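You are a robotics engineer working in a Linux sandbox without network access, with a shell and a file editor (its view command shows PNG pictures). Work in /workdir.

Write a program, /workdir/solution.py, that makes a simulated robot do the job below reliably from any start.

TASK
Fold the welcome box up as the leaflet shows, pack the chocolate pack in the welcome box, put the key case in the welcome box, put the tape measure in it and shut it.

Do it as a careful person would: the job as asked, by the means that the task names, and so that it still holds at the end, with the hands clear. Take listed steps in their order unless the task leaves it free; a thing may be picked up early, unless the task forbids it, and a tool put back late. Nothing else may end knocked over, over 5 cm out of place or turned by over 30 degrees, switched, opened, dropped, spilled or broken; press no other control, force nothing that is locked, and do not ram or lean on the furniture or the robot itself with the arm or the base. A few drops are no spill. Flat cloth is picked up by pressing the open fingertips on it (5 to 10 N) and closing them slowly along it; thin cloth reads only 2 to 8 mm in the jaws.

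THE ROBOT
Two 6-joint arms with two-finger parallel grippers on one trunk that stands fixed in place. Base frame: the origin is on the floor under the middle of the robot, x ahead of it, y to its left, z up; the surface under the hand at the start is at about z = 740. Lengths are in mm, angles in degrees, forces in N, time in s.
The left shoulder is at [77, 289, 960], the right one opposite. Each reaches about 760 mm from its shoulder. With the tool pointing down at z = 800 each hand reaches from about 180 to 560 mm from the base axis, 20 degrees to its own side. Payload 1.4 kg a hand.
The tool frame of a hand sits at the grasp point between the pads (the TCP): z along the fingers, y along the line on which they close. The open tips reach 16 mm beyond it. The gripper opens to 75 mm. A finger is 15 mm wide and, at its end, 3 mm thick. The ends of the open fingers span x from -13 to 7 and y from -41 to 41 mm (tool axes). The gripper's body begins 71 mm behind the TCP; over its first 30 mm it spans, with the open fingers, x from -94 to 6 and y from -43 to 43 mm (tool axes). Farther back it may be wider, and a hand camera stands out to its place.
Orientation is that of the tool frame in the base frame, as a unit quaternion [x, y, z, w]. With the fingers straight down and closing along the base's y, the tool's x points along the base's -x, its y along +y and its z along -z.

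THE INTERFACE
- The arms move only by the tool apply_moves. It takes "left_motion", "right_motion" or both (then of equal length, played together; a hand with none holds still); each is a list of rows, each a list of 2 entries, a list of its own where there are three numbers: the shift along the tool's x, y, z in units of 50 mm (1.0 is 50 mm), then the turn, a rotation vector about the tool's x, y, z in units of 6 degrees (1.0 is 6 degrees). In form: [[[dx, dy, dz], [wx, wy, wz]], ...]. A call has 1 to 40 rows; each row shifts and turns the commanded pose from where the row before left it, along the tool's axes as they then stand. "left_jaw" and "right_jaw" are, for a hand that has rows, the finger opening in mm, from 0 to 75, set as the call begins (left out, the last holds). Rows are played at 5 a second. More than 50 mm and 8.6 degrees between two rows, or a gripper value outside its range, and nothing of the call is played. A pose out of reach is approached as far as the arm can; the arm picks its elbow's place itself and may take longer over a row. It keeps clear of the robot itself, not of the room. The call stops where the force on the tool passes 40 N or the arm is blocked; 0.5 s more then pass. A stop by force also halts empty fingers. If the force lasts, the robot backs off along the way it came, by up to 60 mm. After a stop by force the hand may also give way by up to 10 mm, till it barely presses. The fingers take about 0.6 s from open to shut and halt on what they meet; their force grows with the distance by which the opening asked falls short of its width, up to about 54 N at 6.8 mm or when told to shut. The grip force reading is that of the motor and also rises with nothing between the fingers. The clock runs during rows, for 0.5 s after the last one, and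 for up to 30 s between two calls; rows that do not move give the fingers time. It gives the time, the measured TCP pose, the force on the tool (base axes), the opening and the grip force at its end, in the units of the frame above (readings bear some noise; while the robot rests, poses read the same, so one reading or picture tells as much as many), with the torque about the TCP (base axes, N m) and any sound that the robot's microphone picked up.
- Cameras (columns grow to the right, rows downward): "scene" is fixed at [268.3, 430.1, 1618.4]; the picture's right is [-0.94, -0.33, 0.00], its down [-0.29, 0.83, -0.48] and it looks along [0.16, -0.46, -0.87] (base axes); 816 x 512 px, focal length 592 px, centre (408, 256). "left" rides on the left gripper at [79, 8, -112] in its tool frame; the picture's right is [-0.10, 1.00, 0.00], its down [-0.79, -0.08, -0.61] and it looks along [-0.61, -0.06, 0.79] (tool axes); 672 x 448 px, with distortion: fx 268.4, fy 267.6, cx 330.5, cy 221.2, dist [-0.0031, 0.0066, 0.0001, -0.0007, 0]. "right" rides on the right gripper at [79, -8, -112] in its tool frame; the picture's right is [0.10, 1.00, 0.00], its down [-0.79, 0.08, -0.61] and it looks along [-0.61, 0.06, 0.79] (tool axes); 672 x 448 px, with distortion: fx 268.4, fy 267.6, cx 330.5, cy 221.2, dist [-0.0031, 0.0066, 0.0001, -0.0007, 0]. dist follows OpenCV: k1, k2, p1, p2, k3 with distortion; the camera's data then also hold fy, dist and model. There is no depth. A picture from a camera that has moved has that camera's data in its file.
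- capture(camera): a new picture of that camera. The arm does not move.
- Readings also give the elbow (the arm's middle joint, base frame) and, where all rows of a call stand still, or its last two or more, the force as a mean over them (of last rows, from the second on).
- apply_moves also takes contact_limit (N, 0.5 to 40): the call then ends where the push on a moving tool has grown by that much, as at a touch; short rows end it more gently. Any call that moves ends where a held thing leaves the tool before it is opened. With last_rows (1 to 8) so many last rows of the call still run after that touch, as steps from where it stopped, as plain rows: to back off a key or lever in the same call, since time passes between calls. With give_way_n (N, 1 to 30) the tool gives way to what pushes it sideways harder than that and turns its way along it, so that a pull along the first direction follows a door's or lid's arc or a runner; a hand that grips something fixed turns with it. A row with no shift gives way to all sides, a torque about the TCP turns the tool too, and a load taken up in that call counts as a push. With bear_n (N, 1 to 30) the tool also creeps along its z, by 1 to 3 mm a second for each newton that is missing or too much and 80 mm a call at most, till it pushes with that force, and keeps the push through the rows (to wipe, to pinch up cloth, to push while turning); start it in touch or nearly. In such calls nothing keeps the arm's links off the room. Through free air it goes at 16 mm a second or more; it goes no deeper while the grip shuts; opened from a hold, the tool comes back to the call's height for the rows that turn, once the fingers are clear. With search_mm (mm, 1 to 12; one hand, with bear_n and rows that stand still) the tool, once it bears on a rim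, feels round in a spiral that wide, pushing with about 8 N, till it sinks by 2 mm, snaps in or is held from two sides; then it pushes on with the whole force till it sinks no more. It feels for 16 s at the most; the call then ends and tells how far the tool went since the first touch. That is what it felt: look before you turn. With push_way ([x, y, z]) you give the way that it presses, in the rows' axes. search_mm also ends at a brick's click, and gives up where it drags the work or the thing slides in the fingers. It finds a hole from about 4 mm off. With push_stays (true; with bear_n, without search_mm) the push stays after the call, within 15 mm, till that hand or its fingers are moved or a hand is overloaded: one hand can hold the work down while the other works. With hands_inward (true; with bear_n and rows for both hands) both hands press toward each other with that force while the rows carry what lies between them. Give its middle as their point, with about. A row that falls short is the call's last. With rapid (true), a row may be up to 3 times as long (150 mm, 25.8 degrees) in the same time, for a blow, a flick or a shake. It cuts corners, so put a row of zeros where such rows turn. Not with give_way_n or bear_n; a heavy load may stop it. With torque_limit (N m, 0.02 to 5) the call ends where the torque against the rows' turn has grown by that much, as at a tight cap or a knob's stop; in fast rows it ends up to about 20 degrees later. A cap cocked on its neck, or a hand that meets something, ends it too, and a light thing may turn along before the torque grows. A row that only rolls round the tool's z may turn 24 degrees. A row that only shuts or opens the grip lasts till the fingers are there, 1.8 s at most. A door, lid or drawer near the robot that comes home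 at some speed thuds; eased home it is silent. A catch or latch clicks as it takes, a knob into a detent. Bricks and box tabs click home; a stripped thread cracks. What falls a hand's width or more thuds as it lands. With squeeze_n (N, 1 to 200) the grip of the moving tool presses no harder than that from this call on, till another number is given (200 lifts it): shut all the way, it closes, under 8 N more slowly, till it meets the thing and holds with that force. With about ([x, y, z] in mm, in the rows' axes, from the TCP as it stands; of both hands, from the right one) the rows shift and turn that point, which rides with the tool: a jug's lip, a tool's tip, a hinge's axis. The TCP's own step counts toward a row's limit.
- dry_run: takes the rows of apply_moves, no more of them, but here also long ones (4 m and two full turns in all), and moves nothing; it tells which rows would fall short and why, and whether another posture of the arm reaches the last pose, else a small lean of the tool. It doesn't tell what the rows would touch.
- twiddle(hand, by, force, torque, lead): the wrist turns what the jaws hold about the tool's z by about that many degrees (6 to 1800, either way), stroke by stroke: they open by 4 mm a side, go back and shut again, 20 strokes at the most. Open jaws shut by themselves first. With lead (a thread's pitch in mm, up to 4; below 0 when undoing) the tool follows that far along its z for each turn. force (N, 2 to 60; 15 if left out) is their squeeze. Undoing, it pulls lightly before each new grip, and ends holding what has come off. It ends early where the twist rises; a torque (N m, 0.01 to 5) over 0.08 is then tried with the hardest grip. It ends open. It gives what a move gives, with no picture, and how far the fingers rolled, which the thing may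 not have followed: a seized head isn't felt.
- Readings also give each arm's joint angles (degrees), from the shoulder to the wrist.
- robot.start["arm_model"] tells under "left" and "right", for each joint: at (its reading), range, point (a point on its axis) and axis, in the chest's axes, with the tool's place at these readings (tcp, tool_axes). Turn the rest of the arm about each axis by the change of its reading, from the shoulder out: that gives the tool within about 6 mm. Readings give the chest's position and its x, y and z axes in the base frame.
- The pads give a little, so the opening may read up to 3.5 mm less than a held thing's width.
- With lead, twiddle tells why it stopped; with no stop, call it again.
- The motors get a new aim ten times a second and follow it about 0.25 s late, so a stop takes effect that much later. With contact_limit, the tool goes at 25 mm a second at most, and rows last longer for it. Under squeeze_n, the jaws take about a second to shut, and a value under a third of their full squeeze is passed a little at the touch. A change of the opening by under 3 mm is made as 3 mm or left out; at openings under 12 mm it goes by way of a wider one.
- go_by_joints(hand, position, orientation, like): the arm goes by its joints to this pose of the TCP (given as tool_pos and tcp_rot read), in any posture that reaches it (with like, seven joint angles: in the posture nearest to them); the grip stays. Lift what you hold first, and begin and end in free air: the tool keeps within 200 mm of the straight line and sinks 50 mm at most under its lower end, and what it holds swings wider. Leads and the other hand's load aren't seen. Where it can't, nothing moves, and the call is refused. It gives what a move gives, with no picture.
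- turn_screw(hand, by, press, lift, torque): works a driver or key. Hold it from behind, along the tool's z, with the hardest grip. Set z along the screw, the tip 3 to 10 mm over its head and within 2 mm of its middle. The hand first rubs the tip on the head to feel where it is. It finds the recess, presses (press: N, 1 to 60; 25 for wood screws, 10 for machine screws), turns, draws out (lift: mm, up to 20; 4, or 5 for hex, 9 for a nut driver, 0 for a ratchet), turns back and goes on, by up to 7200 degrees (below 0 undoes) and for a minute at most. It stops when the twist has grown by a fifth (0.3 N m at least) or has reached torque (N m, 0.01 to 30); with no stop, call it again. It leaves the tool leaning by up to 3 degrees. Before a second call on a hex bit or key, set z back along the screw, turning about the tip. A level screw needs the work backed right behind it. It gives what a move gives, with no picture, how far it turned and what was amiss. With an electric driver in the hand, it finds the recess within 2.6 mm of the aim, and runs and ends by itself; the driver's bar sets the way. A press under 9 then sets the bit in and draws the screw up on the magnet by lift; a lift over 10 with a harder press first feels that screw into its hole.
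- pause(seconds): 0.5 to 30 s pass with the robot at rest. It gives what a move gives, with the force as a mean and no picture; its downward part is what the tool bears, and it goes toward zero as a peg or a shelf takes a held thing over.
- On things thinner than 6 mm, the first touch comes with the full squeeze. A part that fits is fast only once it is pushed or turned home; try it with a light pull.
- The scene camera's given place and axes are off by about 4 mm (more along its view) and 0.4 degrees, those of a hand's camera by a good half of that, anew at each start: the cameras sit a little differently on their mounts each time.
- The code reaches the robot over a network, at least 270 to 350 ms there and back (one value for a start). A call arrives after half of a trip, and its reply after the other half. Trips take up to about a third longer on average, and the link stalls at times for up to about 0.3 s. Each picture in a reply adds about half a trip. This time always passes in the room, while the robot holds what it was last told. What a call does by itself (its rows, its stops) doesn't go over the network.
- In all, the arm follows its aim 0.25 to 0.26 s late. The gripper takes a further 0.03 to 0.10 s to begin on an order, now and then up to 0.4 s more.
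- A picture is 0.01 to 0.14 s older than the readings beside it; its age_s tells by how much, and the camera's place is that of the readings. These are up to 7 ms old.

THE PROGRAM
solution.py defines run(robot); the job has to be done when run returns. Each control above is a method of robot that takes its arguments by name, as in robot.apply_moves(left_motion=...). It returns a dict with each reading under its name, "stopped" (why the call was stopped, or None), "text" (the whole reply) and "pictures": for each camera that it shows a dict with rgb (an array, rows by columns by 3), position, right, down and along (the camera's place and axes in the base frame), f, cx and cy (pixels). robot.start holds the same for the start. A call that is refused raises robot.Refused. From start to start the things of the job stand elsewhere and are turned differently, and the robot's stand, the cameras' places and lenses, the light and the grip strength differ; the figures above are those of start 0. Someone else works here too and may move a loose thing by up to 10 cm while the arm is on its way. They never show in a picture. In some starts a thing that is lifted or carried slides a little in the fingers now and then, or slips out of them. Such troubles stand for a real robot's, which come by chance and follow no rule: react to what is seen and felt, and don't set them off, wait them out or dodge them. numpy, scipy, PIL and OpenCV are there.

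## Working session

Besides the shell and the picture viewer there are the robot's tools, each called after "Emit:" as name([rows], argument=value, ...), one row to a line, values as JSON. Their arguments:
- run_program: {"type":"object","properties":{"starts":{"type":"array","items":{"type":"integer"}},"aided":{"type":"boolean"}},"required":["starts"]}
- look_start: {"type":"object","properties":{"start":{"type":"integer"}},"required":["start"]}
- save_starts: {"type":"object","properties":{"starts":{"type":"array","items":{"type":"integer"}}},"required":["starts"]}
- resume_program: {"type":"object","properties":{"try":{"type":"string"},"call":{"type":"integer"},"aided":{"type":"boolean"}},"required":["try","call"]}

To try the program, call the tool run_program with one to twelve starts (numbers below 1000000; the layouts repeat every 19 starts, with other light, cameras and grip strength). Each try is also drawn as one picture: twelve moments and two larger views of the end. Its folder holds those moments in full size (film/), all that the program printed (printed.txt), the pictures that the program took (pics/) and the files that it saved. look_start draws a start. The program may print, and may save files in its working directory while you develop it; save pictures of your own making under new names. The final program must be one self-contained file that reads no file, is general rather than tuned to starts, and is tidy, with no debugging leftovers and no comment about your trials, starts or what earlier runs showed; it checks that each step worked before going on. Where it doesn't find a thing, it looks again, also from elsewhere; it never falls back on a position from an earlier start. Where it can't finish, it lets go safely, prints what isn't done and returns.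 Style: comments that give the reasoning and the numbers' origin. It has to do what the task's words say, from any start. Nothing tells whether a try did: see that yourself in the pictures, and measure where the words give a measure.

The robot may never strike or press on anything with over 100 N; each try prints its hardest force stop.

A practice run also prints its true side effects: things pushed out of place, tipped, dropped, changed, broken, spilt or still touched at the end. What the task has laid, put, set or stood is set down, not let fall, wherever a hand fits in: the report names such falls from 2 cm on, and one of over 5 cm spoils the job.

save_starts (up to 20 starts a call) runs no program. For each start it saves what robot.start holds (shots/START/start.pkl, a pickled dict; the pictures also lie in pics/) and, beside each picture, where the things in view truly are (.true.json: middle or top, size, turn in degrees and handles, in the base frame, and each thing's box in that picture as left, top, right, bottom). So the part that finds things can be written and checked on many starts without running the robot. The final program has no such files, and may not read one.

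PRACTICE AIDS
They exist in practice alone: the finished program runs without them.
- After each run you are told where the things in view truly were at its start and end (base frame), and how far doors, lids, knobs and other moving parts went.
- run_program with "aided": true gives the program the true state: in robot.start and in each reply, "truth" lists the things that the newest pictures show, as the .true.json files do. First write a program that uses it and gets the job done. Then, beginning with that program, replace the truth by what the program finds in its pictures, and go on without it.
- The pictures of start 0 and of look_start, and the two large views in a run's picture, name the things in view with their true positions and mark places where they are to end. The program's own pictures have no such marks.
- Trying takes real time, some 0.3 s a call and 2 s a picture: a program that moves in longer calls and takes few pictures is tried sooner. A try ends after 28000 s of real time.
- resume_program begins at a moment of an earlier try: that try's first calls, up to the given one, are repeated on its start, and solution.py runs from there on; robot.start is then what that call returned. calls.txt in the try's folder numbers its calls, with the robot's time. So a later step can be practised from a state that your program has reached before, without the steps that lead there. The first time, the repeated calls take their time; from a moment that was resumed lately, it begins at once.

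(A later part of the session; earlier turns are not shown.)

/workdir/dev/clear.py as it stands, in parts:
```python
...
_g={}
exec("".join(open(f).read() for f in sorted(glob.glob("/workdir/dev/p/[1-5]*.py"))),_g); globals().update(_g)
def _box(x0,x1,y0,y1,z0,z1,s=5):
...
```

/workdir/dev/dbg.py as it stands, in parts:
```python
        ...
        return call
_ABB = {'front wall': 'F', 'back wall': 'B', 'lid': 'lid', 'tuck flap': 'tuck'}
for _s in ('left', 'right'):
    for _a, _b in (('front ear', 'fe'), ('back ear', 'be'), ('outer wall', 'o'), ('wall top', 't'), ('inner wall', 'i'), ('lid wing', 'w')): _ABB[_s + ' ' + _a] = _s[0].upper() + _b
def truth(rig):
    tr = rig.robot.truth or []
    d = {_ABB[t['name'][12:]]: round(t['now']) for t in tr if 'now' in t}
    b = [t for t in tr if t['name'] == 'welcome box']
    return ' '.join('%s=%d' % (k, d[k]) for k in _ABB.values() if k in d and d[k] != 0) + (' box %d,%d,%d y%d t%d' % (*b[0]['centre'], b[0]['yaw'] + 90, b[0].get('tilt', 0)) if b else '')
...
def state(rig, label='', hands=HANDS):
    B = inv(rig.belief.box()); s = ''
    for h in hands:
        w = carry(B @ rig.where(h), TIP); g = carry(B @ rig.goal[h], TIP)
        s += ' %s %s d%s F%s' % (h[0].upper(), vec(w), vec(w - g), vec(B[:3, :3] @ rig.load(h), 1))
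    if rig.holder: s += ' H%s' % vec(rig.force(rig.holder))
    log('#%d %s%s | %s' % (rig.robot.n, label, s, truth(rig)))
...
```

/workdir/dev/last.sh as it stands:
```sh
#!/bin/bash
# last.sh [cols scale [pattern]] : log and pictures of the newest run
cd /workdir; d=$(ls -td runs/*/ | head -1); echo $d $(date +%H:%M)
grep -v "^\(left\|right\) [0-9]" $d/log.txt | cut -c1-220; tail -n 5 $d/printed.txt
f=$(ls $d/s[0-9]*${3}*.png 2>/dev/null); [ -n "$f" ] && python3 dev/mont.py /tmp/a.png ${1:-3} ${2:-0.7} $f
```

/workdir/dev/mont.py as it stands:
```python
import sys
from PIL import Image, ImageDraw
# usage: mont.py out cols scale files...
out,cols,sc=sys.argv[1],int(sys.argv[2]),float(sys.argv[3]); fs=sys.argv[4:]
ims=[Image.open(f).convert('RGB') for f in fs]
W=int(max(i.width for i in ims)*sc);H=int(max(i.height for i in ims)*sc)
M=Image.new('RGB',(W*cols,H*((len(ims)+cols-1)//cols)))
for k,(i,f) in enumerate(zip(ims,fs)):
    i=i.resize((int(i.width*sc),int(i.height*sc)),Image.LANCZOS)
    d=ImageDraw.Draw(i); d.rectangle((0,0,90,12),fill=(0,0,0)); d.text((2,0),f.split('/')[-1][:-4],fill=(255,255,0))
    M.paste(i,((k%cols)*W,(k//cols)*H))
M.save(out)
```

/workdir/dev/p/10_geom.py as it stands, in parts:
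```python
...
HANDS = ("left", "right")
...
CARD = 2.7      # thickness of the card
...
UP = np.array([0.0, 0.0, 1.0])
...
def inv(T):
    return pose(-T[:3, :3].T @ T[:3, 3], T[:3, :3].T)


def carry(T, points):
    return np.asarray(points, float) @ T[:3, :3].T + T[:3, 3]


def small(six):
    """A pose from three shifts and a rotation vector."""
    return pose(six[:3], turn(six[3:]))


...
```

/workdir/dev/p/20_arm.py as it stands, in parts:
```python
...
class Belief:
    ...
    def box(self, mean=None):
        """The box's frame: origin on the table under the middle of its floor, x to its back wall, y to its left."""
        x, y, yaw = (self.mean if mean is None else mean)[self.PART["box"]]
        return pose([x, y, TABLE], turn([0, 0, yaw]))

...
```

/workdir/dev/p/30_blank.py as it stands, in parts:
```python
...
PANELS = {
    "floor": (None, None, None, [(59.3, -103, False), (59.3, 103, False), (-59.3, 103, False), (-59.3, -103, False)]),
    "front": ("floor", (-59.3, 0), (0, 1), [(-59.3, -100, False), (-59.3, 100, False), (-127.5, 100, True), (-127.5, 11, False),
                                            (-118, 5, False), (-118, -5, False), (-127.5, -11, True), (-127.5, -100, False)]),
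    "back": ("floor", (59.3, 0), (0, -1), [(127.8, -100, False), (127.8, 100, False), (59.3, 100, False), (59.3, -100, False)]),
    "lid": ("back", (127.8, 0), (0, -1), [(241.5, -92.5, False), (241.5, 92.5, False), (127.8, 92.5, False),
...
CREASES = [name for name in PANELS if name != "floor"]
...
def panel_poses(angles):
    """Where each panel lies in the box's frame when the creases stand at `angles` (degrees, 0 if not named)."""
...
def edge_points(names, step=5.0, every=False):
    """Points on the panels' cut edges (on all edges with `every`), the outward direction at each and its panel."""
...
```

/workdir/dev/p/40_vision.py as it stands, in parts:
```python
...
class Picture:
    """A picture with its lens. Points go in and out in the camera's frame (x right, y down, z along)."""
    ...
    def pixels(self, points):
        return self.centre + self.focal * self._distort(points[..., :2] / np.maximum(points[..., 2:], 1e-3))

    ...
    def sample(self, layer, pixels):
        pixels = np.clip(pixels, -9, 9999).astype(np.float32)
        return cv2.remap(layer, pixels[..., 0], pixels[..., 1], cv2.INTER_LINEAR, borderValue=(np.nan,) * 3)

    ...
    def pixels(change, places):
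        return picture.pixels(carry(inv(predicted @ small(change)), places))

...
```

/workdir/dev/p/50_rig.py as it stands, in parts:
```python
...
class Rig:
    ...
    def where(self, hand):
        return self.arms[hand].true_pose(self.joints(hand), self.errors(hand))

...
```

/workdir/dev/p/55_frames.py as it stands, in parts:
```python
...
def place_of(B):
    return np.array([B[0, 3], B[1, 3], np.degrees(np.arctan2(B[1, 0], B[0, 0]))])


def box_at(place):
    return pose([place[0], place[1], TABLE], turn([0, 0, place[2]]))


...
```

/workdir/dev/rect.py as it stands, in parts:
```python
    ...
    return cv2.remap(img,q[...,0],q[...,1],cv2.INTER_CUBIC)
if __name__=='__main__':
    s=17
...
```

```bash
cd /workdir; dev/last.sh
```

```text
runs/060_start2/ 02:43
>> rolling the left side wall
#179 pinch 2.5 2.2 L (-71,54,48) d(0,2,-2) F(1.0,-2.8,-4.2) R (87,-108,109) d(-5,4,-1) F(-0.1,-1.5,0.6) | F=77 B=71 lid=-3 Lfe=88 Lbe=88 Rfe=92 Rbe=86 Rw=23 box 408,8,742 y-1 t0
#181 upright L (-59,53,49) d(0,1,-2) F(0.1,-1.1,-6.3) R (45,-110,113) d(-5,3,-2) F(-0.2,-1.4,1.2) | F=91 B=92 Lfe=88 Lbe=88 Rfe=92 Rbe=86 Rw=23 box 408,8,742 y0 t0
#188 inspected | Lfe=88 Lbe=88 Rfe=92 Rw=9 box 408,11,741 y-3 t0
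#196 thrust L (-4,225,3) d(0,-4,0) F(0.1,-6.3,-1.0) H(0,-3,17) | F=86 B=85 Lfe=88 Lbe=88 Lo=1 Rfe=92 Rbe=86 box 408,11,741 y-3 t0
#197 lifted L (-4,207,55) d(0,-14,6) F(0.1,-4.9,-2.1) H(-2,-3,19) | F=86 B=85 Lfe=88 Lbe=88 Lo=7 Lt=20 Li=15 Rfe=92 Rbe=86 box 408,11,741 y-3 t0
#199 let go L (-4,252,52) d(0,1,-1) F(0.2,-0.6,-1.1) H(1,0,18) | F=86 B=85 lid=-2 Lt=7 Li=2 Rfe=92 Rbe=86 Rw=9 box 408,11,741 y-3 t0
#201 under L (-1,214,36) d(3,2,-1) F(0.7,-0.2,0.1) H(1,0,19) | F=86 B=85 Lfe=88 Lbe=88 Lo=4 Lt=9 Li=4 Rfe=92 Rbe=86 box 408,11,741 y-3 t0
#202 pinch 2.2 L (-1,217,35) d(3,-2,0) F(-0.4,1.1,0.2) H(1,1,17) | F=86 B=85 Lfe=88 Lbe=88 Lo=6 Lt=16 Li=12 Rfe=92 Rbe=86 box 408,12,741 y-3 t0
#203 swung L (-3,111,121) d(1,4,-1) F(-0.0,-2.5,1.8) H(-1,0,19) | F=86 B=85 Lfe=89 Lbe=89 Lo=87 Lt=2 Li=-5 Rfe=92 Rbe=86 box 406,13,742 y-2 t0
#209 behind L (-5,216,52) d(-1,-1,-2) F(-0.0,0.4,0.4) H(-1,1,18) | F=86 B=85 Lfe=88 Lbe=88 Lo=47 Lt=6 Rfe=92 Rbe=86 box 407,13,741 y-2 t0
#210 roll L (-4,114,98) d(0,0,-1) F(0.8,-2.2,-1.9) H(1,0,18) | F=86 B=84 Lfe=90 Lbe=90 Lo=90 Lt=17 Li=8 Rfe=92 Rbe=86 box 407,13,741 y-2 t0
#211 roll L (-5,90,78) d(-1,-1,-2) F(1.8,-2.3,-6.3) H(1,0,18) | F=86 B=84 Lfe=90 Lbe=90 Lo=90 Lt=54 Li=14 Rfe=92 Rbe=86 box 407,13,741 y-2 t0
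#212 roll 90 L (-5,82,68) d(-1,1,-3) F(0.4,-1.4,-2.6) H(0,1,18) | F=86 B=84 Lfe=90 Lbe=90 Lo=90 Lt=77 Li=13 Rfe=92 Rbe=86 box 407,13,741 y-2 t0
#213 roll 105 L (-5,78,60) d(-1,-2,-2) F(-0.6,-0.3,-0.7) H(1,0,18) | F=86 B=84 Lfe=90 Lbe=90 Lo=90 Lt=90 Li=12 Rfe=92 Rbe=86 box 407,13,741 y-2 t0
#214 roll 120 L (-3,79,54) d(1,-3,1) F(-1.9,-0.3,2.7) H(2,1,18) | F=86 B=85 Lfe=90 Lbe=90 Lo=90 Lt=93 Li=20 Rfe=92 Rbe=86 box 407,13,741 y-2 t0
#215 roll 135 L (-2,82,43) d(2,-2,1) F(-1.7,-0.6,0.4) H(0,0,17) | F=86 B=85 Lfe=90 Lbe=90 Lo=90 Lt=95 Li=35 Rfe=92 Rbe=86 box 407,13,741 y-2 t0
#216 roll 150 L (0,87,36) d(4,-1,2) F(-2.5,-0.7,0.8) H(0,1,19) | F=86 B=85 Lfe=90 Lbe=90 Lo=90 Lt=96 Li=49 Rfe=92 Rbe=86 box 407,13,741 y-2 t0
   #220 STOPPED stopped in row 1 (left hand): the held thing left the tool; the commanded pose is now the measured one [-0.2, -0.3, -0.9] [-0.3, 0.1, 1.2]
   #220 ['heard: click, click']
#222 squeezed 9.0 L (19,99,15) d(-9,0,-6) F(-1.5,0.8,-7.3) H(0,1,19) | F=88 B=88 Lfe=90 Lbe=90 Lo=90 Lt=92 Li=88 Rfe=92 Rbe=86 box 414,10,741 y-5 t0
#225 pressed L (15,100,11) d(-13,0,-8) F(-1.6,0.9,-14.6) H(2,2,18) | F=88 B=88 Lfe=90 Lbe=90 Lo=90 Lt=92 Li=88 Rfe=92 Rbe=86 box 414,10,741 y-5 t0
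#234 inspected | Lfe=90 Lo=90 Lt=92 Li=88 Rfe=92 Rbe=86 Rw=9 box 414,10,741 y-5 t0
>> opening the lid
#246 inspected | Lfe=90 Lo=90 Lt=92 Li=88 Rfe=92 Rbe=86 Rw=9 box 414,10,741 y-5 t0
>> rolling the right side wall
#256 thrust R (-3,-226,2) d(1,3,-0) F(0.1,6.3,0.7) H(-1,5,21) | F=88 B=88 Lfe=90 Lbe=90 Lo=90 Lt=92 Li=88 Rbe=86 box 414,10,741 y-5 t0
#257 lifted R (-3,-210,54) d(1,11,5) F(0.4,5.4,-1.1) H(-1,4,21) | F=88 B=88 Lfe=90 Lbe=90 Lo=90 Lt=92 Li=88 Rbe=86 Rt=24 Ri=18 box 414,10,741 y-5 t0
#259 let go R (-3,-251,52) d(1,0,-0) F(-0.2,-0.1,0.1) H(-2,2,22) | F=88 B=88 Lfe=90 Lbe=90 Lo=90 Lt=92 Li=88 Rt=9 Ri=5 box 414,10,741 y-5 t0
#261 under R (-2,-213,36) d(2,-1,-1) F(-0.3,-0.3,0.5) H(-1,0,20) | F=88 B=88 Lfe=90 Lbe=90 Lo=90 Lt=92 Li=88 Rfe=92 Ro=2 Rt=10 Ri=6 box 414,10,741 y-5 t0
#262 pinch 2.2 R (-2,-219,35) d(2,0,1) F(0.1,-0.6,0.4) H(-1,0,21) | F=88 B=88 Lfe=90 Lbe=90 Lo=90 Lt=92 Li=88 Rbe=86 Ro=6 Rt=16 Ri=12 box 414,10,741 y-5 t0
#263 swung R (-5,-111,123) d(-1,-4,1) F(0.5,3.0,-0.3) H(-1,2,21) | F=88 B=88 Lfe=90 Lbe=90 Lo=90 Lt=92 Li=88 Ro=87 Rt=3 Ri=-7 Rw=9 box 413,9,741 y-6 t0
#269 behind R (-6,-218,54) d(-2,-1,-1) F(0.4,1.1,-0.6) H(0,0,20) | F=88 B=88 Lfe=90 Lbe=90 Lo=90 Lt=92 Li=88 Rfe=92 Ro=47 Rt=8 Ri=-1 box 414,9,741 y-6 t0
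#270 roll R (-2,-111,100) d(2,2,0) F(0.0,1.2,-1.0) H(-1,0,21) | F=88 Lfe=90 Lbe=90 Lo=90 Lt=92 Li=88 Rfe=92 Ro=90 Rt=18 Ri=6 Rw=9 box 414,9,741 y-6 t0
#271 roll R (-2,-89,81) d(2,2,2) F(1.0,2.0,-5.4) H(0,2,19) | F=88 Lfe=90 Lbe=90 Lo=90 Lt=92 Li=88 Rfe=92 Rbe=90 Ro=90 Rt=52 Ri=13 box 414,9,741 y-6 t0
#272 roll 90 R (-3,-83,70) d(1,-2,-1) F(-0.6,1.0,-1.3) H(-1,2,21) | F=88 Lfe=90 Lbe=90 Lo=90 Lt=92 Li=88 Rfe=92 Rbe=90 Ro=90 Rt=74 Ri=13 box 414,9,741 y-6 t0
#273 roll 105 R (-3,-80,63) d(1,0,-0) F(-0.3,0.9,-1.9) H(-1,0,21) | F=88 Lfe=90 Lbe=90 Lo=90 Lt=92 Li=88 Rfe=92 Rbe=90 Ro=90 Rt=89 Ri=11 box 414,9,741 y-6 t0
#274 roll 120 R (-3,-79,53) d(1,3,0) F(-1.8,0.0,1.5) H(-1,0,21) | F=88 Lfe=90 Lbe=90 Lo=90 Lt=92 Li=88 Rfe=92 Rbe=90 Ro=90 Rt=99 Ri=14 box 414,9,741 y-6 t0
#275 roll 135 R (-2,-82,46) d(2,2,4) F(-0.5,0.8,-1.8) H(-1,0,20) | F=88 Lfe=90 Lbe=90 Lo=90 Lt=92 Li=88 Rfe=91 Rbe=90 Ro=90 Rt=100 Ri=26 box 414,9,741 y-6 t0
#276 roll 150 R (-2,-87,35) d(2,1,2) F(-0.8,0.8,-1.7) H(0,1,21) | F=88 Lfe=90 Lbe=90 Lo=90 Lt=92 Li=88 Rfe=90 Rbe=90 Ro=90 Rt=99 Ri=47 box 414,9,741 y-6 t0
   #280 STOPPED stopped in row 2 (right hand): the held thing left the tool; the commanded pose is now the measured one [0.1, 0.1, 0.3] [-0.1, -0.4, 0.4]
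#282 squeezed 8.7 R (18,-97,15) d(-10,2,-6) F(-0.2,-1.2,-8.5) H(0,1,20) | F=87 Lfe=90 Lbe=90 Lo=90 Lt=92 Li=88 Rfe=90 Rbe=90 Ro=90 Rt=71 Ri=109 box 421,12,741 y-3 t0
   #285 ['heard: click, click']
#285 pressed R (11,-99,9) d(-17,1,-10) F(-0.6,-1.7,-14.5) H(0,1,19) | F=89 Lfe=90 Lbe=90 Lo=90 Lt=92 Li=88 Rfe=90 Rbe=90 Ro=90 Rt=90 Ri=90 box 421,12,741 y-3 t0
#294 inspected | Lfe=90 Lo=90 Lt=92 Li=88 Rfe=90 Rbe=90 Ro=90 Rt=90 Ri=90 Rw=9 box 421,12,741 y-3 t0
>> packing the chocolate pack
#301 grip 49.8 12.6 R (-102,-439,1) d(-2,0,-3) F(-0.5,0.4,4.1) | F=89 B=89 lid=-18 tuck=-1 Lbe=90 Lo=90 Lt=92 Li=88 Rfe=90 Ro=90 box 421,12,741 y-3 t0
#305 down R (1,-2,4) d(-3,-2,-1) F(0.3,0.3,0.1) | F=89 B=89 Lbe=90 Lo=90 Lt=92 Li=88 Rfe=90 Rbe=90 Ro=90 Rt=90 Ri=90 box 421,12,741 y-3 t0
#310 inspected | Lfe=90 Lo=90 Lt=92 Li=88 Rfe=90 Rbe=90 Ro=90 Rt=90 Ri=90 Rw=9 box 421,12,741 y-3 t0
chocolate pack {'name': 'chocolate pack', 'centre': [421.0, 12.0, 751.0], 'size': [110.0, 50.0, 16.0], 'yaw': 87.0, 'tilt': 0, 'foot_top_z': [743.0, 759.0]} [   0.    0. -740.]
>> packing the key case
#318 grip 47.6 15.8 L (-65,362,1) d(-4,0,-3) F(-0.0,-0.4,2.0) | Lfe=90 Lbe=90 Lo=90 Lt=92 Li=88 Rfe=90 Rbe=90 Ro=90 Rt=90 Ri=90 Rw=9 box 421,12,741 y-3 t0
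#325 down L (2,2,21) d(-2,2,0) F(-0.0,-0.0,-0.1) | F=89 B=89 Lfe=90 Lbe=90 Lo=90 Lt=92 Li=88 Rfe=90 Rbe=90 Ro=90 Ri=90 box 421,12,741 y-3 t0
#330 inspected | Lfe=90 Lo=90 Lt=92 Li=88 Rfe=90 Rbe=90 Ro=90 Rt=90 Ri=90 Rw=9 box 421,12,741 y-3 t0
key case {'name': 'key case', 'centre': [421.0, 9.0, 767.0], 'size': [95.0, 48.0, 16.0], 'yaw': 87.0, 'tilt': 0, 'foot_top_z': [759.0, 775.0]} [   0.2   -3.  -740. ]
>> packing the tape measure
#338 grip 51.5 16.5 L (135,321,1) d(-2,0,-3) F(0.1,-0.1,0.7) | Lbe=90 Lo=90 Lt=92 Li=88 Rfe=90 Rbe=90 Ro=90 Rt=90 Ri=90 Rw=9 box 421,12,741 y-3 t0
#345 down L (3,1,35) d(-1,1,-1) F(-0.0,-0.1,0.5) | F=89 B=89 lid=-18 Lfe=90 Lbe=90 Lo=90 Lt=92 Li=88 Ro=90 Rt=90 Ri=90 box 421,9,741 y-4 t0
#350 inspected | Lfe=90 Lo=90 Lt=92 Li=88 Lw=1 Rfe=90 Rbe=90 Ro=90 Rt=90 Ri=90 Rw=9 box 421,9,741 y-4 t0
tape measure {'name': 'tape measure', 'centre': [422.0, 9.0, 783.0], 'size': [52.0, 52.0, 16.0], 'yaw': 87.0, 'tilt': 0, 'foot_top_z': [775.0, 791.0]} [   1.     0.1 -740. ]
>> folding the wings
#353 pinch 2.2 2.2 L (66,111,111) d(-4,-1,-3) F(-0.1,-0.2,-1.4) R (70,-111,115) d(2,0,1) F(0.3,1.0,-2.0) | lid=-17 Lbe=90 Lo=90 Lt=92 Li=88 Lw=23 Rbe=90 Ro=90 Rt=90 Ri=90 Rw=24 box 422,8,742 y-3 t1
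#355 up L (24,89,102) d(-3,-1,-6) F(0.4,0.4,-2.0) R (26,-89,107) d(-2,0,-0) F(-0.2,-0.3,-2.4) | Lfe=90 Lbe=90 Lo=90 Lt=92 Li=88 Lw=97 Rbe=90 Ro=90 Rt=90 Ri=90 Rw=97 box 420,8,741 y-4 t0
#362 inspected | Lfe=90 Lo=90 Lt=92 Li=88 Lw=56 Rfe=90 Rbe=90 Ro=90 Rt=90 Ri=90 Rw=55 box 420,8,741 y-4 t0
>> squaring the wings
#365 in L (40,69,129) d(0,8,-4) F(0.3,-2.3,-0.9) R (39,-67,128) d(-1,-6,-5) F(0.4,1.8,0.0) | lid=-1 Lbe=90 Lo=90 Lt=92 Li=88 Lw=122 Rbe=90 Ro=90 Rt=90 Ri=90 Rw=122 box 420,8,741 y-4 t0
#369 clamped L (38,66,128) d(1,6,-2) F(0.3,-1.8,-0.8) R (38,-64,128) d(1,-4,-3) F(-0.2,1.0,-0.2) | lid=9 Lbe=90 Lo=90 Lt=92 Li=88 Lw=147 Rbe=90 Ro=90 Rt=90 Ri=90 Rw=148 box 417,8,742 y-4 t0
#375 inspected | Lfe=90 Lo=90 Lt=92 Li=88 Lw=88 Rfe=90 Rbe=90 Ro=90 Rt=90 Ri=90 Rw=89 box 418,6,741 y-4 t0
>> folding the tuck flap
#378 pinch 2.2 2.5 L (45,61,214) d(0,1,-2) F(0.0,-0.2,-0.5) R (-62,-54,48) d(-3,-2,-3) F(-0.8,-1.7,1.5) | F=89 B=91 lid=4 tuck=1 Lw=87 Rfe=90 Rbe=90 Ro=90 Rt=90 Ri=90 Rw=89 box 415,6,742 y-4 t0
#379 creased L (71,60,183) d(-2,0,2) F(5.0,-2.0,-1.6) R (-61,-54,48) d(-2,-2,-3) F(-0.9,-1.7,1.5) | F=89 B=86 lid=-15 tuck=95 Lt=92 Lw=87 Rfe=90 Rbe=90 Ro=90 Rt=90 Ri=90 box 416,6,742 y-4 t0
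#386 inspected | Lfe=90 Lo=90 Lt=92 Li=88 Lw=87 Rfe=90 Rbe=90 Ro=90 Rt=90 Ri=90 Rw=89 box 416,6,741 y-4 t0
>> shutting the lid
#388 half L (-20,13,155) d(2,3,1) F(0.1,-0.0,-2.3) | F=90 B=91 lid=40 tuck=74 Lfe=90 Lo=90 Lt=92 Li=88 Lw=88 Rt=90 Rw=89 box 416,6,741 y-4 t0
#390 100 L (-9,14,135) d(4,4,1) F(3.2,-0.9,-3.2) R (64,-11,56) d(-3,-1,-2) F(-3.2,-0.3,0.3) | F=90 B=91 lid=43 tuck=105 Lt=92 Lw=88 Rbe=90 Ro=90 Rt=90 Ri=90 Rw=89 box 416,6,741 y-4 t0
#391 (46, 111) L (-5,13,131) d(4,3,1) F(3.9,-2.0,-4.2) R (64,-12,56) d(-3,-2,-2) F(-2.7,-0.2,0.3) | F=90 B=91 lid=44 tuck=116 Lt=92 Lw=88 Rbe=90 Ro=90 Rt=90 Ri=90 Rw=89 box 416,6,741 y-5 t0
#392 (48, 112) L (-11,10,125) d(5,0,1) F(2.9,-1.9,-4.3) R (64,-12,56) d(-3,-2,-2) F(-2.4,-0.2,0.2) | F=90 B=91 lid=40 tuck=119 Lt=92 Lw=88 Rbe=90 Ro=90 Rt=90 Ri=90 Rw=89 box 416,5,741 y-5 t0
#393 (56, 111) L (-13,9,116) d(10,-1,7) F(1.1,-1.2,-3.8) R (64,-12,56) d(-3,-2,-2) F(-2.1,-0.2,0.2) | F=90 B=91 lid=45 tuck=124 Lt=92 Lw=88 Rbe=90 Ro=90 Rt=90 Ri=90 Rw=89 box 416,5,741 y-5 t0
#394 (63, 111) L (-16,8,110) d(10,-2,11) F(0.9,-2.1,-6.0) R (64,-12,56) d(-3,-2,-2) F(-1.8,-0.1,0.2) | F=90 B=91 lid=49 tuck=125 Lt=92 Lw=88 Rbe=90 Ro=90 Rt=90 Ri=90 Rw=89 box 416,5,741 y-5 t0
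#395 (70, 109) L (-28,8,89) d(1,-2,-0) F(-0.5,-0.3,-3.9) R (64,-12,56) d(-3,-2,-2) F(-1.3,-0.1,0.5) | F=90 B=91 lid=70 tuck=119 Lfe=90 Lt=92 Lw=89 Rbe=90 Rt=90 Ri=90 Rw=89 box 416,5,741 y-5 t0
#398 pressed L (-42,15,61) d(1,5,-7) F(-2.3,2.1,-8.2) R (66,-12,56) d(-1,-2,-2) F(-0.3,0.0,0.0) | F=89 B=91 lid=91 tuck=88 Lfe=90 Lo=90 Lt=92 Li=88 Lw=89 Rbe=90 Rw=89 box 416,5,741 y-5 t0
#404 inspected | lid=91 Lbe=90 Lo=90 Lt=92 Li=88 Lw=89 Rfe=90 Rbe=90 Ro=90 Rt=90 Ri=90 Rw=89 box 416,5,741 y-5 t0
end lid=91 Lbe=90 Lo=90 Lt=92 Li=88 Lw=89 Rfe=90 Rbe=90 Ro=90 Rt=90 Ri=90 Rw=89 box 416,5,741 y-5 t0 t 932.5
```

View /workdir/runs/060_start2/film.png

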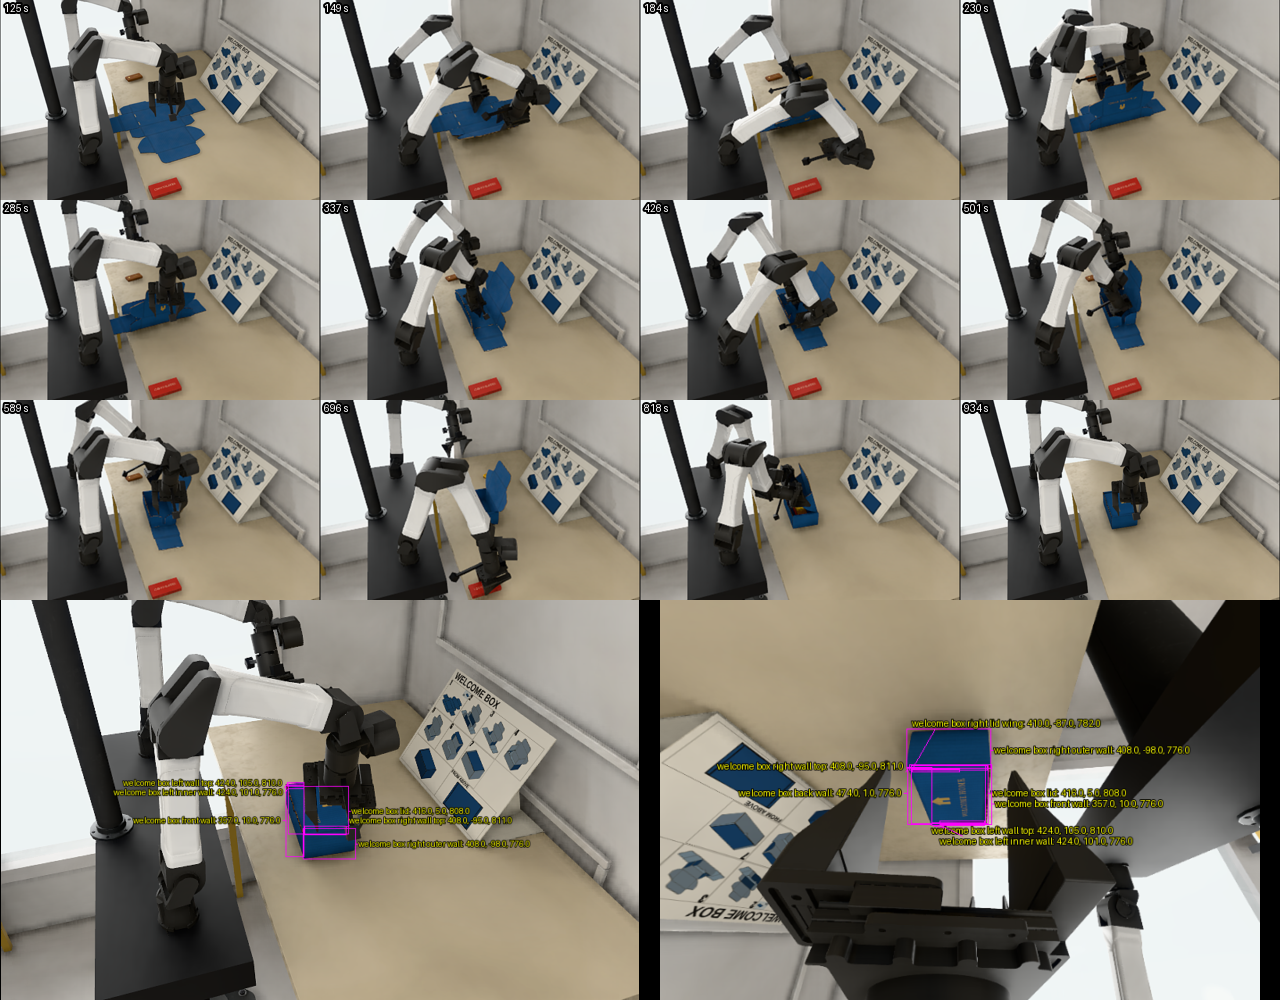

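```bash
cd /workdir; cat > dev/dumps.py <<'E'
import pickle, cv2, numpy as np, glob
def load(f):
    d=pickle.load(open(f,'rb'))
    for name,data,cam in d['pictures']: data['rgb']=cv2.imdecode(data['png'],1)
    return d
E
python3 - <<'E'
import sys; sys.path.insert(0,'/workdir/dev')
from dumps import *
fs=['runs/059_start2/d098_box.pkl','runs/059_start2/d176_box.pkl','runs/060_start2/d350_box.pkl']
rows=[np.hstack([p[1]['rgb'][...,::-1] for p in load(f)['pictures']]) for f in fs]
cv2.imwrite('/tmp/a.png',np.vstack(rows))
E
```

```text
(no output)
```

View /tmp/a.png

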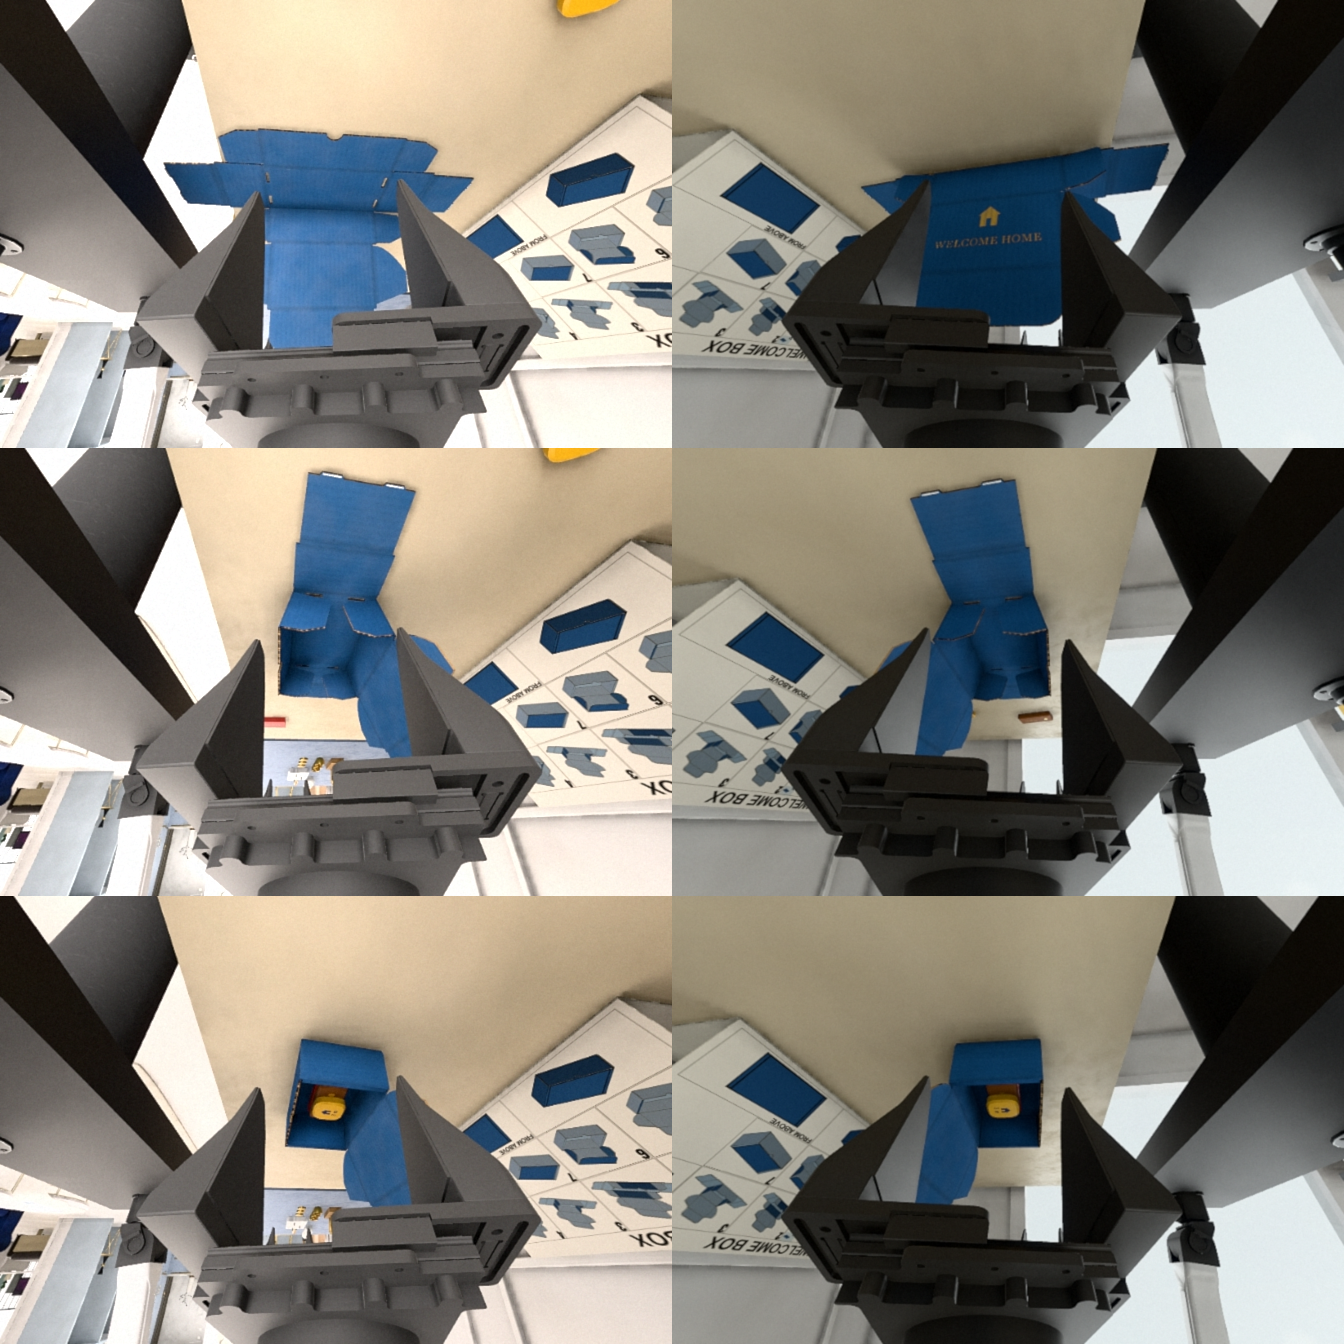

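```bash
cd /workdir; python3 - <<'E'
import sys; sys.path.insert(0,'/workdir/dev')
from dumps import *
rows=[]
for f,k,(x,y) in (('runs/059_start2/d176_box.pkl',1,(200,130)),('runs/060_start2/d386_box.pkl',0,(260,130))):
    rgb=load(f)['pictures'][k][1]['rgb'][y:y+150,x:x+190].astype(np.float32)
    g=cv2.GaussianBlur(rgb,(0,0),0.7)
    blue=(g[...,2]-g[...,0])/(g.sum(2)+30); n=(g[...,0]-0.15*g[...,2])/(g[...,2]+15)
    ims=[rgb[...,::-1]*1.4,np.dstack([(blue+0.15)*400]*3),np.dstack([(n+0.2)*300]*3)]
    rows.append(np.hstack([cv2.resize(np.clip(i,0,255).astype(np.uint8),None,fx=2.6,fy=2.6,interpolation=cv2.INTER_CUBIC) for i in ims]))
cv2.imwrite('/tmp/a.png',np.vstack(rows))
E
```

```text
(no output)
```

View /tmp/a.png

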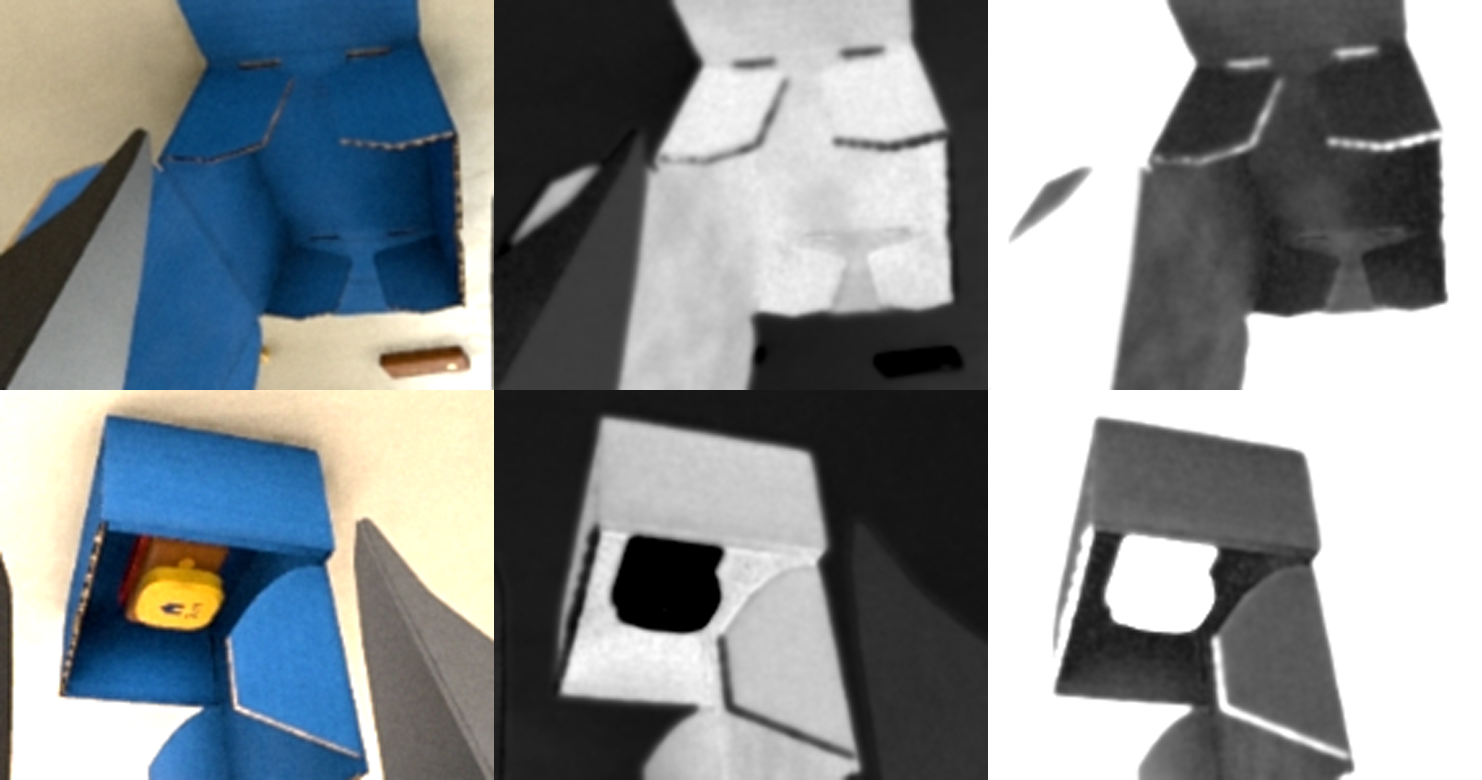

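```bash
cd /workdir; cat > dev/p/47_fit.py <<'E'


# ---------------------------------------------------------------- fitting the half folded box to pictures

def _panel_map():
    """The flat blank drawn at 1 mm a cell, each panel with its number."""
    labels = np.full((640, 640), -1, np.int8)
    for number, (*_, line) in enumerate(PANELS.values()):
        cv2.fillPoly(labels, [np.round(np.array([p[1::-1] for p in line]) + 320).astype(np.int32)], number)
    return labels


PANEL_MAP = _panel_map()
PANEL_CORNERS = [np.array([[*p[:2], CARD / 2] for p in line]) for *_, line in PANELS.values()]
RIM, RIM_OUTWARD, _owners = edge_points(PANELS, 7, True)
RIM[:, 2] = CARD / 2
RIM_PANEL = np.array([list(PANELS).index(name) for name in _owners])
RIM_CUT = np.array([not any(panel in (name, parent) and abs(np.cross(point[:2] - hinge, axis)) < 0.1
                            for name, (parent, hinge, axis, _) in PANELS.items() if parent) for point, panel in zip(RIM, _owners)])


def first_hit(frames, rays):
    """How far along each ray from the camera the nearest panel lies, in units of the ray; `frames` are the panels' poses."""
    eyes = -np.einsum("pij,pi->pj", frames[:, :3, :3], frames[:, :3, 3])[:, None]
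    rays = rays @ frames[:, :3, :3]
    t = (CARD / 2 - eyes[..., 2]) / (rays[..., 2] + 1e-9)
    cells = np.clip(eyes[..., :2] + t[..., None] * rays[..., :2] + 320.5, 0, 639).astype(int)
    return np.where((PANEL_MAP[cells[..., 0], cells[..., 1]] == np.arange(len(frames))[:, None]) & (t > 0), t, np.inf).min(0)


class View:
    """One picture of the box. Card is blue on both faces and tan where it is cut, so blueness drops across the
    box's outline and dips along every cut edge that faces the camera."""

    def __init__(self, picture, camera, mount=None):
        self.picture, self.camera = picture, camera
        hidden = np.zeros(picture.blue.shape, np.uint8)
        if mount is not None:
            # The camera's own open fingers and the plate that bears them.
            fingers = [[(x, side * y, z) for z, x0, y1 in ((16, -8, 41), (-11, -27, 46), (-47, -54, 61), (-66, -68, 63))
                        for x in (x0, 5.5) for y in (37, y1)] for side in (1, -1)]
            for part in fingers + [[(x, y, z) for x in (-96, 7) for y in (-66, 66) for z in (-101, -50)]]:
                cv2.fillConvexPoly(hidden, cv2.convexHull(picture.pixels(carry(inv(mount), part)).astype(np.int32)), 1)
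        self.clear = 1.0 - cv2.dilate(hidden, np.ones((9, 9))).astype(np.float32)
        self.card = (np.clip((picture.blue - 0.14) / 0.06, -1, 1) * self.clear)[::2, ::2]

    def cover(self, frames):
        """Blue less other pixels under the box's outline."""
        shape = np.zeros(self.card.shape, np.uint8)
        for frame, corners in zip(frames, PANEL_CORNERS):
            cv2.fillPoly(shape, [np.clip(4 * self.picture.pixels(carry(frame, corners)), -3e4, 3e4).astype(np.int32)], 1, shift=3)
        return 4 * self.card[shape > 0].sum()

    def edges(self, frames, reach):
        """The edge points that should show: panel, place on it, direction across it, and the evidence at each offset."""
        picture, F = self.picture, frames[RIM_PANEL]
        points, outward, normal = (np.einsum("nij,nj->ni", F[:, :3, :3], v) for v in (RIM, RIM_OUTWARD, np.tile(UP, (len(RIM), 1))))
        points += F[:, :3, 3]
        at, sight = picture.pixels(points), points / np.linalg.norm(points, axis=1, keepdims=True)
        tangent = picture.pixels(points + np.cross(normal, outward)) - at
        across = tangent[:, ::-1] * [1, -1] / (np.linalg.norm(tangent, axis=1, keepdims=True) + 1e-9)
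        across *= np.sign(((picture.pixels(points + outward) - at) * across).sum(1))[:, None]
        shown = (picture.sample(self.clear, at[:, None])[:, 0] > 0.5) & (first_hit(frames, points - 2 * sight) > 1)
        outline = np.isinf(first_hit(frames, picture.rays(at + 3 * across)))
        facing = RIM_CUT & ((outward * sight).sum(1) < -0.3)
        use = np.flatnonzero(shown & (outline | facing) & (np.linalg.norm(tangent, axis=1) * points[:, 2] > 0.3 * picture.focal[0]))
        # On the outline the blue ends at the edge of the face that is seen; a crease bulges by about a millimetre.
        local = RIM - outline[:, None] * (CARD / 2 * np.sign((normal * sight).sum(1))[:, None] * UP - ~RIM_CUT[:, None] * RIM_OUTWARD)
        at = picture.pixels(np.einsum("nij,nj->ni", F[use, :3, :3], local[use]) + F[use, :3, 3])
        lines = at[:, None] + np.arange(-reach - 2.5, reach + 2.6, 0.5)[:, None] * across[use, None]
        if not len(use):
            return use, local[use], at, at, np.zeros((0, 4 * reach + 1))
        blue, tint = (np.nan_to_num(picture.sample(layer, lines)) for layer in (picture.blue, picture.tint))
        step = np.minimum(blue[:, :-10] - np.maximum(blue[:, 10:], 0), 0.2) / 0.2 * (blue[:, 10:] < 0.16) \
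            * np.clip((tint[:, 4:-6] - tint[:, 6:-4]) / (tint[:, :-10] - tint[:, 10:] + 6).clip(6) / 0.4, 0, 2)
        dip = (np.minimum(blue[:, :-10], blue[:, 10:]) - blue[:, 5:-5]) / 0.12
        evidence = np.where(outline[use, None], step, dip) * (blue[:, :-10] > 0.14)
        return RIM_PANEL[use], local[use], at, across[use], np.maximum(evidence, 0)


class BoxFit:
    """The box's place and crease angles that best explain some views.

    The state is x, y and yaw, the creases, and six small errors for each view's camera."""

    def __init__(self, views, expected, spread):
        self.views = views
        self.expected = np.r_[expected, np.zeros(6 * len(views))]
        self.spread = np.r_[spread, np.tile([1.0] * 3 + [0.2] * 3, len(views))]
        self.state = self.expected.copy()

    def frames(self, state):
        poses = box_at(state[:3]) @ np.array(list(panel_poses(dict(zip(CREASES, state[3:]))).values()))
        return [inv(view.camera @ small(error)) @ poses for view, error in zip(self.views, state[3 + len(CREASES):].reshape(-1, 6))]

    def worth(self, state, reach):
        """A log likelihood of sorts; with no `reach` (pixels) from the outline's area alone."""
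        total = -2 * np.log1p(((state - self.expected) / self.spread) ** 2 / 3).sum()
        for view, frames in zip(self.views, self.frames(state)):
            total += view.cover(frames) / 40
            if reach:
                evidence = view.edges(frames, reach)[4]
                total += (np.minimum(evidence, 1) * (1 - 0.5 * np.linspace(-1, 1, evidence.shape[1]) ** 2)).max(1).sum() - 0.35 * len(evidence)
        return total

    def climb(self, indices):
        """Pattern search on the outline's area."""
        best = self.worth(self.state, 0)
        for size in (12, 6, 3):
            for _ in range(8):
                before = best
                for i in indices:
                    for sign in (1, -1):
                        tried = self.state + sign * size * (0.5 if i >= 2 else 1) * (np.arange(len(self.state)) == i)
                        worth = self.worth(tried, 0)
                        if worth > best:
                            best, self.state = worth, tried
                if best == before:
                    break

    def sweep(self, i, values):
        states = np.tile(self.state, (len(values) + 1, 1))
        states[1:, i] = values
        self.state = states[np.argmax([self.worth(state, 3) for state in states])]

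    def refine(self, reaches):
        """Gauss-Newton on the edge points. Gives the share of them that fit."""
        for reach in reaches:
            found = []
            for view, frames in zip(self.views, self.frames(self.state)):
                panels, local, at, across, evidence = view.edges(frames, reach)
                offsets = np.linspace(-reach, reach, evidence.shape[1])
                near = (evidence * (1 - 0.5 * (offsets / reach) ** 2)).argmax(1)
                peak = evidence * (abs(offsets - offsets[near, None]) < 1.1)
                offset = (peak ** 2 @ offsets) / ((peak ** 2).sum(1) + 1e-9)
                found.append((panels, local, across, (at * across).sum(1) + offset, peak.max(1) > 0.4))
            good = np.concatenate([f[4] for f in found])

            def misses(state):
                return np.concatenate([
                    (view.picture.pixels(np.einsum("nij,nj->ni", F[panels, :3, :3], local) + F[panels, :3, 3]) * across).sum(1) - goal
                    for view, F, (panels, local, across, goal, _) in zip(self.views, self.frames(state), found)])[good]

            miss = misses(self.state)
            J = np.stack([misses(self.state + 0.01 * e) - miss for e in np.eye(len(self.state))], 1) / 0.01
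            change = np.zeros(len(self.state))
            for _ in range(5):
                weight = 1 / (1 + ((miss + J @ change) / (reach / 4)) ** 2) / max(1, reach / 3) ** 2
                off = self.state + change - self.expected
                pull = 1 / (self.spread ** 2 + off ** 2 / 3)
                self.cov = np.linalg.inv(J.T @ (weight[:, None] * J) + np.diag(pull))
                change -= self.cov @ (J.T @ (weight * (miss + J @ change)) + pull * off)
            self.state = self.state + change
        self.count = int((abs(miss + J @ change) < 1.2).sum())
        return self.count / max(len(good), 1)
E
cat > dev/vt.py <<'E'
"""Offline test of the box fit on dumps."""
import sys, os, time; sys.path.insert(0,'/workdir/dev')
from dumps import *
exec("".join(open(f).read() for f in sorted(glob.glob("/workdir/dev/p/[1-5]*.py"))))
np.set_printoptions(precision=1, suppress=True, linewidth=220)
N={'front wall': 'front', 'back wall': 'back', 'lid': 'lid', 'tuck flap': 'tuck'}
for s in HANDS:
    for a, b in (('front ear', 'front ear'), ('back ear', 'back ear'), ('outer wall', 'outer'), ('wall top', 'top'), ('inner wall', 'inner'), ('lid wing', 'wing')): N[s + ' ' + a] = s + ' ' + b
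AB={c:(''.join(w[0] for w in c.split()).capitalize() if ' ' in c else c) for c in CREASES}
def truth_of(d,fresh=6):
    b=d['known']['welcome box']; p=place_of(d['gauge']@box_at([*b['centre'][:2],b['yaw']+90]))
    p[2]=d['place'][2]+(p[2]-d['place'][2]+90)%180-90
    return p,{v:d['known']['welcome box '+k]['now'] for k,v in N.items() if d['fresh'].get('welcome box '+k,-99)>=d['n']-fresh}
def views_of(d): return [View(Picture(n,data),cam,d['camera'].get(n)) for n,data,cam in d['pictures']]
def draw(fit,d,scale=1):
    ims=[]
    for v,F,(n,data,_) in zip(fit.views,fit.frames(fit.state),d['pictures']):
        im=cv2.resize((data['rgb'][...,::-1]*(0.6+0.4*v.clear[...,None])).astype(np.uint8),None,fx=scale,fy=scale,interpolation=cv2.INTER_CUBIC)
        _,_,at,_,e=v.edges(F,2)
        for p,g in zip(at,e.max(1)): cv2.circle(im,tuple(np.round((p+.5)*scale-.5).astype(int).tolist()),1,(0,255,0) if g>.4 else (0,0,255),-1)
        ims.append(im)
    return np.hstack(ims)
def report(f,fit,d,extra=''):
    p,a=truth_of(d); sd=np.sqrt(np.diag(fit.cov))
    print(f[-26:-8],'place',fit.state[:3]-p,extra,' '.join('%s=%d%+d'%(AB[c],a[c],round(fit.state[3+i]-a[c])) for i,c in enumerate(CREASES) if c in a and abs(fit.state[3+i]-a[c])>2.5))
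if __name__=='__main__':
    ims=[]
    for f in sys.argv[1:]:
        d=load(f); t=time.time()
        fit=BoxFit(views_of(d),np.r_[d['place'],[d['angles'][c] for c in CREASES]],np.r_[6,6,4,[8]*len(CREASES)])
        fit.climb([0,1,2]); t1=time.time()-t
        q=fit.refine([10,6,4,3,3])
        report(f,fit,d,'q%.2f n%d t%.1f %.1f'%(q,fit.count,t1,time.time()-t)); ims.append(draw(fit,d))
    cv2.imwrite('/tmp/a.png',np.vstack(ims[:3]))
E
python3 dev/vt.py runs/059_start2/d098_box.pkl runs/059_start2/d176_box.pkl runs/060_start2/d386_box.pkl runs/059_start2/d1[2-5]*_box.pkl runs/060_start2/d*_box.pkl
```

```text
ns/059_start2/d098 place [ 0.3 -0.2 -0.3] q0.93 n261 t0.1 0.2 Lw=0-3
ns/059_start2/d176 place [-0.1  0.1  0.1] q0.97 n319 t0.1 0.2 
ns/060_start2/d386 place [ 0.4 -0.8 -0.3] q0.87 n354 t0.0 0.2 tuck=55-10 Rfe=89-6 Lt=91-18 Rt=89-5 Rw=88+5
ns/059_start2/d120 place [ 1.7 -0.5 -0.1] q0.99 n311 t0.1 0.2 Lw=0-5
ns/059_start2/d129 place [ 0.1 -0.1  0.4] q0.94 n378 t0.1 0.2 lid=-5+8 Lw=0-7 Rw=0-7
ns/059_start2/d138 place [ 0.2 -0.3  0.2] q0.79 n276 t0.1 0.2 
ns/059_start2/d157 place [ 0.1 -0.9 -0.6] q0.90 n301 t0.1 0.2 
ns/060_start2/d188 place [-1.   0.4  0.5] q0.89 n325 t0.1 0.2 Rbe=85+3
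ns/060_start2/d234 place [ 0.  -0.9 -0.5] q0.84 n341 t0.1 0.2 lid=-3+8 Lfe=89-10 Lbe=89-9 Rbe=85+3 Lt=91-20 Li=87+5 Lw=0-4 Rw=9-7
ns/060_start2/d246 place [ 0.9 -0.6 -0.7] q0.88 n352 t0.0 0.2 Rbe=85+3 Lt=91-18
ns/060_start2/d294 place [-4.6 -1.5  0.2] q0.80 n282 t0.1 0.2 Lfe=89-8 Rbe=89-7 Rt=89-18 Ri=89+3
ns/060_start2/d310 place [-9.2 -1.1  0.9] q0.73 n238 t0.1 0.2 back=89+4 Lfe=89-7 Lt=91-3 Rt=89-7 Lw=0-13 Rw=9-4
ns/060_start2/d330 place [-3.2 -0.6  0.3] q0.78 n262 t0.1 0.2 lid=-18+3 Lfe=89-6 Rfe=89-4 Lt=91-4 Rt=89-8 Lw=0-5
ns/060_start2/d350 place [-0.7 -0.6  0.6] q0.84 n279 t0.1 0.2 Lfe=89-6 Rfe=89-6 Lt=91-8 Rt=89-9
ns/060_start2/d362 place [-0.1 -1.   0.2] q0.86 n346 t0.1 0.2 Rfe=89-6 Lt=91-6 Rt=89-9
ns/060_start2/d375 place [-0.3 -0.5  0.1] q0.85 n389 t0.1 0.2 Rfe=89-6 Lt=91-16 Rt=89-19 Lw=87+4 Rw=88+6
ns/060_start2/d386 place [ 0.4 -0.8 -0.3] q0.87 n354 t0.1 0.2 tuck=55-10 Rfe=89-6 Lt=91-18 Rt=89-5 Rw=88+5
ns/060_start2/d404 place [-0.2 -0.   0.4] q0.91 n501 t0.0 0.2 lid=91-7 Lt=91-7 Rt=89-17 Rw=89+3<string>:459: DeprecationWarning: Arrays of 2-dimensional vectors are deprecated. Use arrays of 3-dimensional vectors instead. (deprecated in NumPy 2.0)
```

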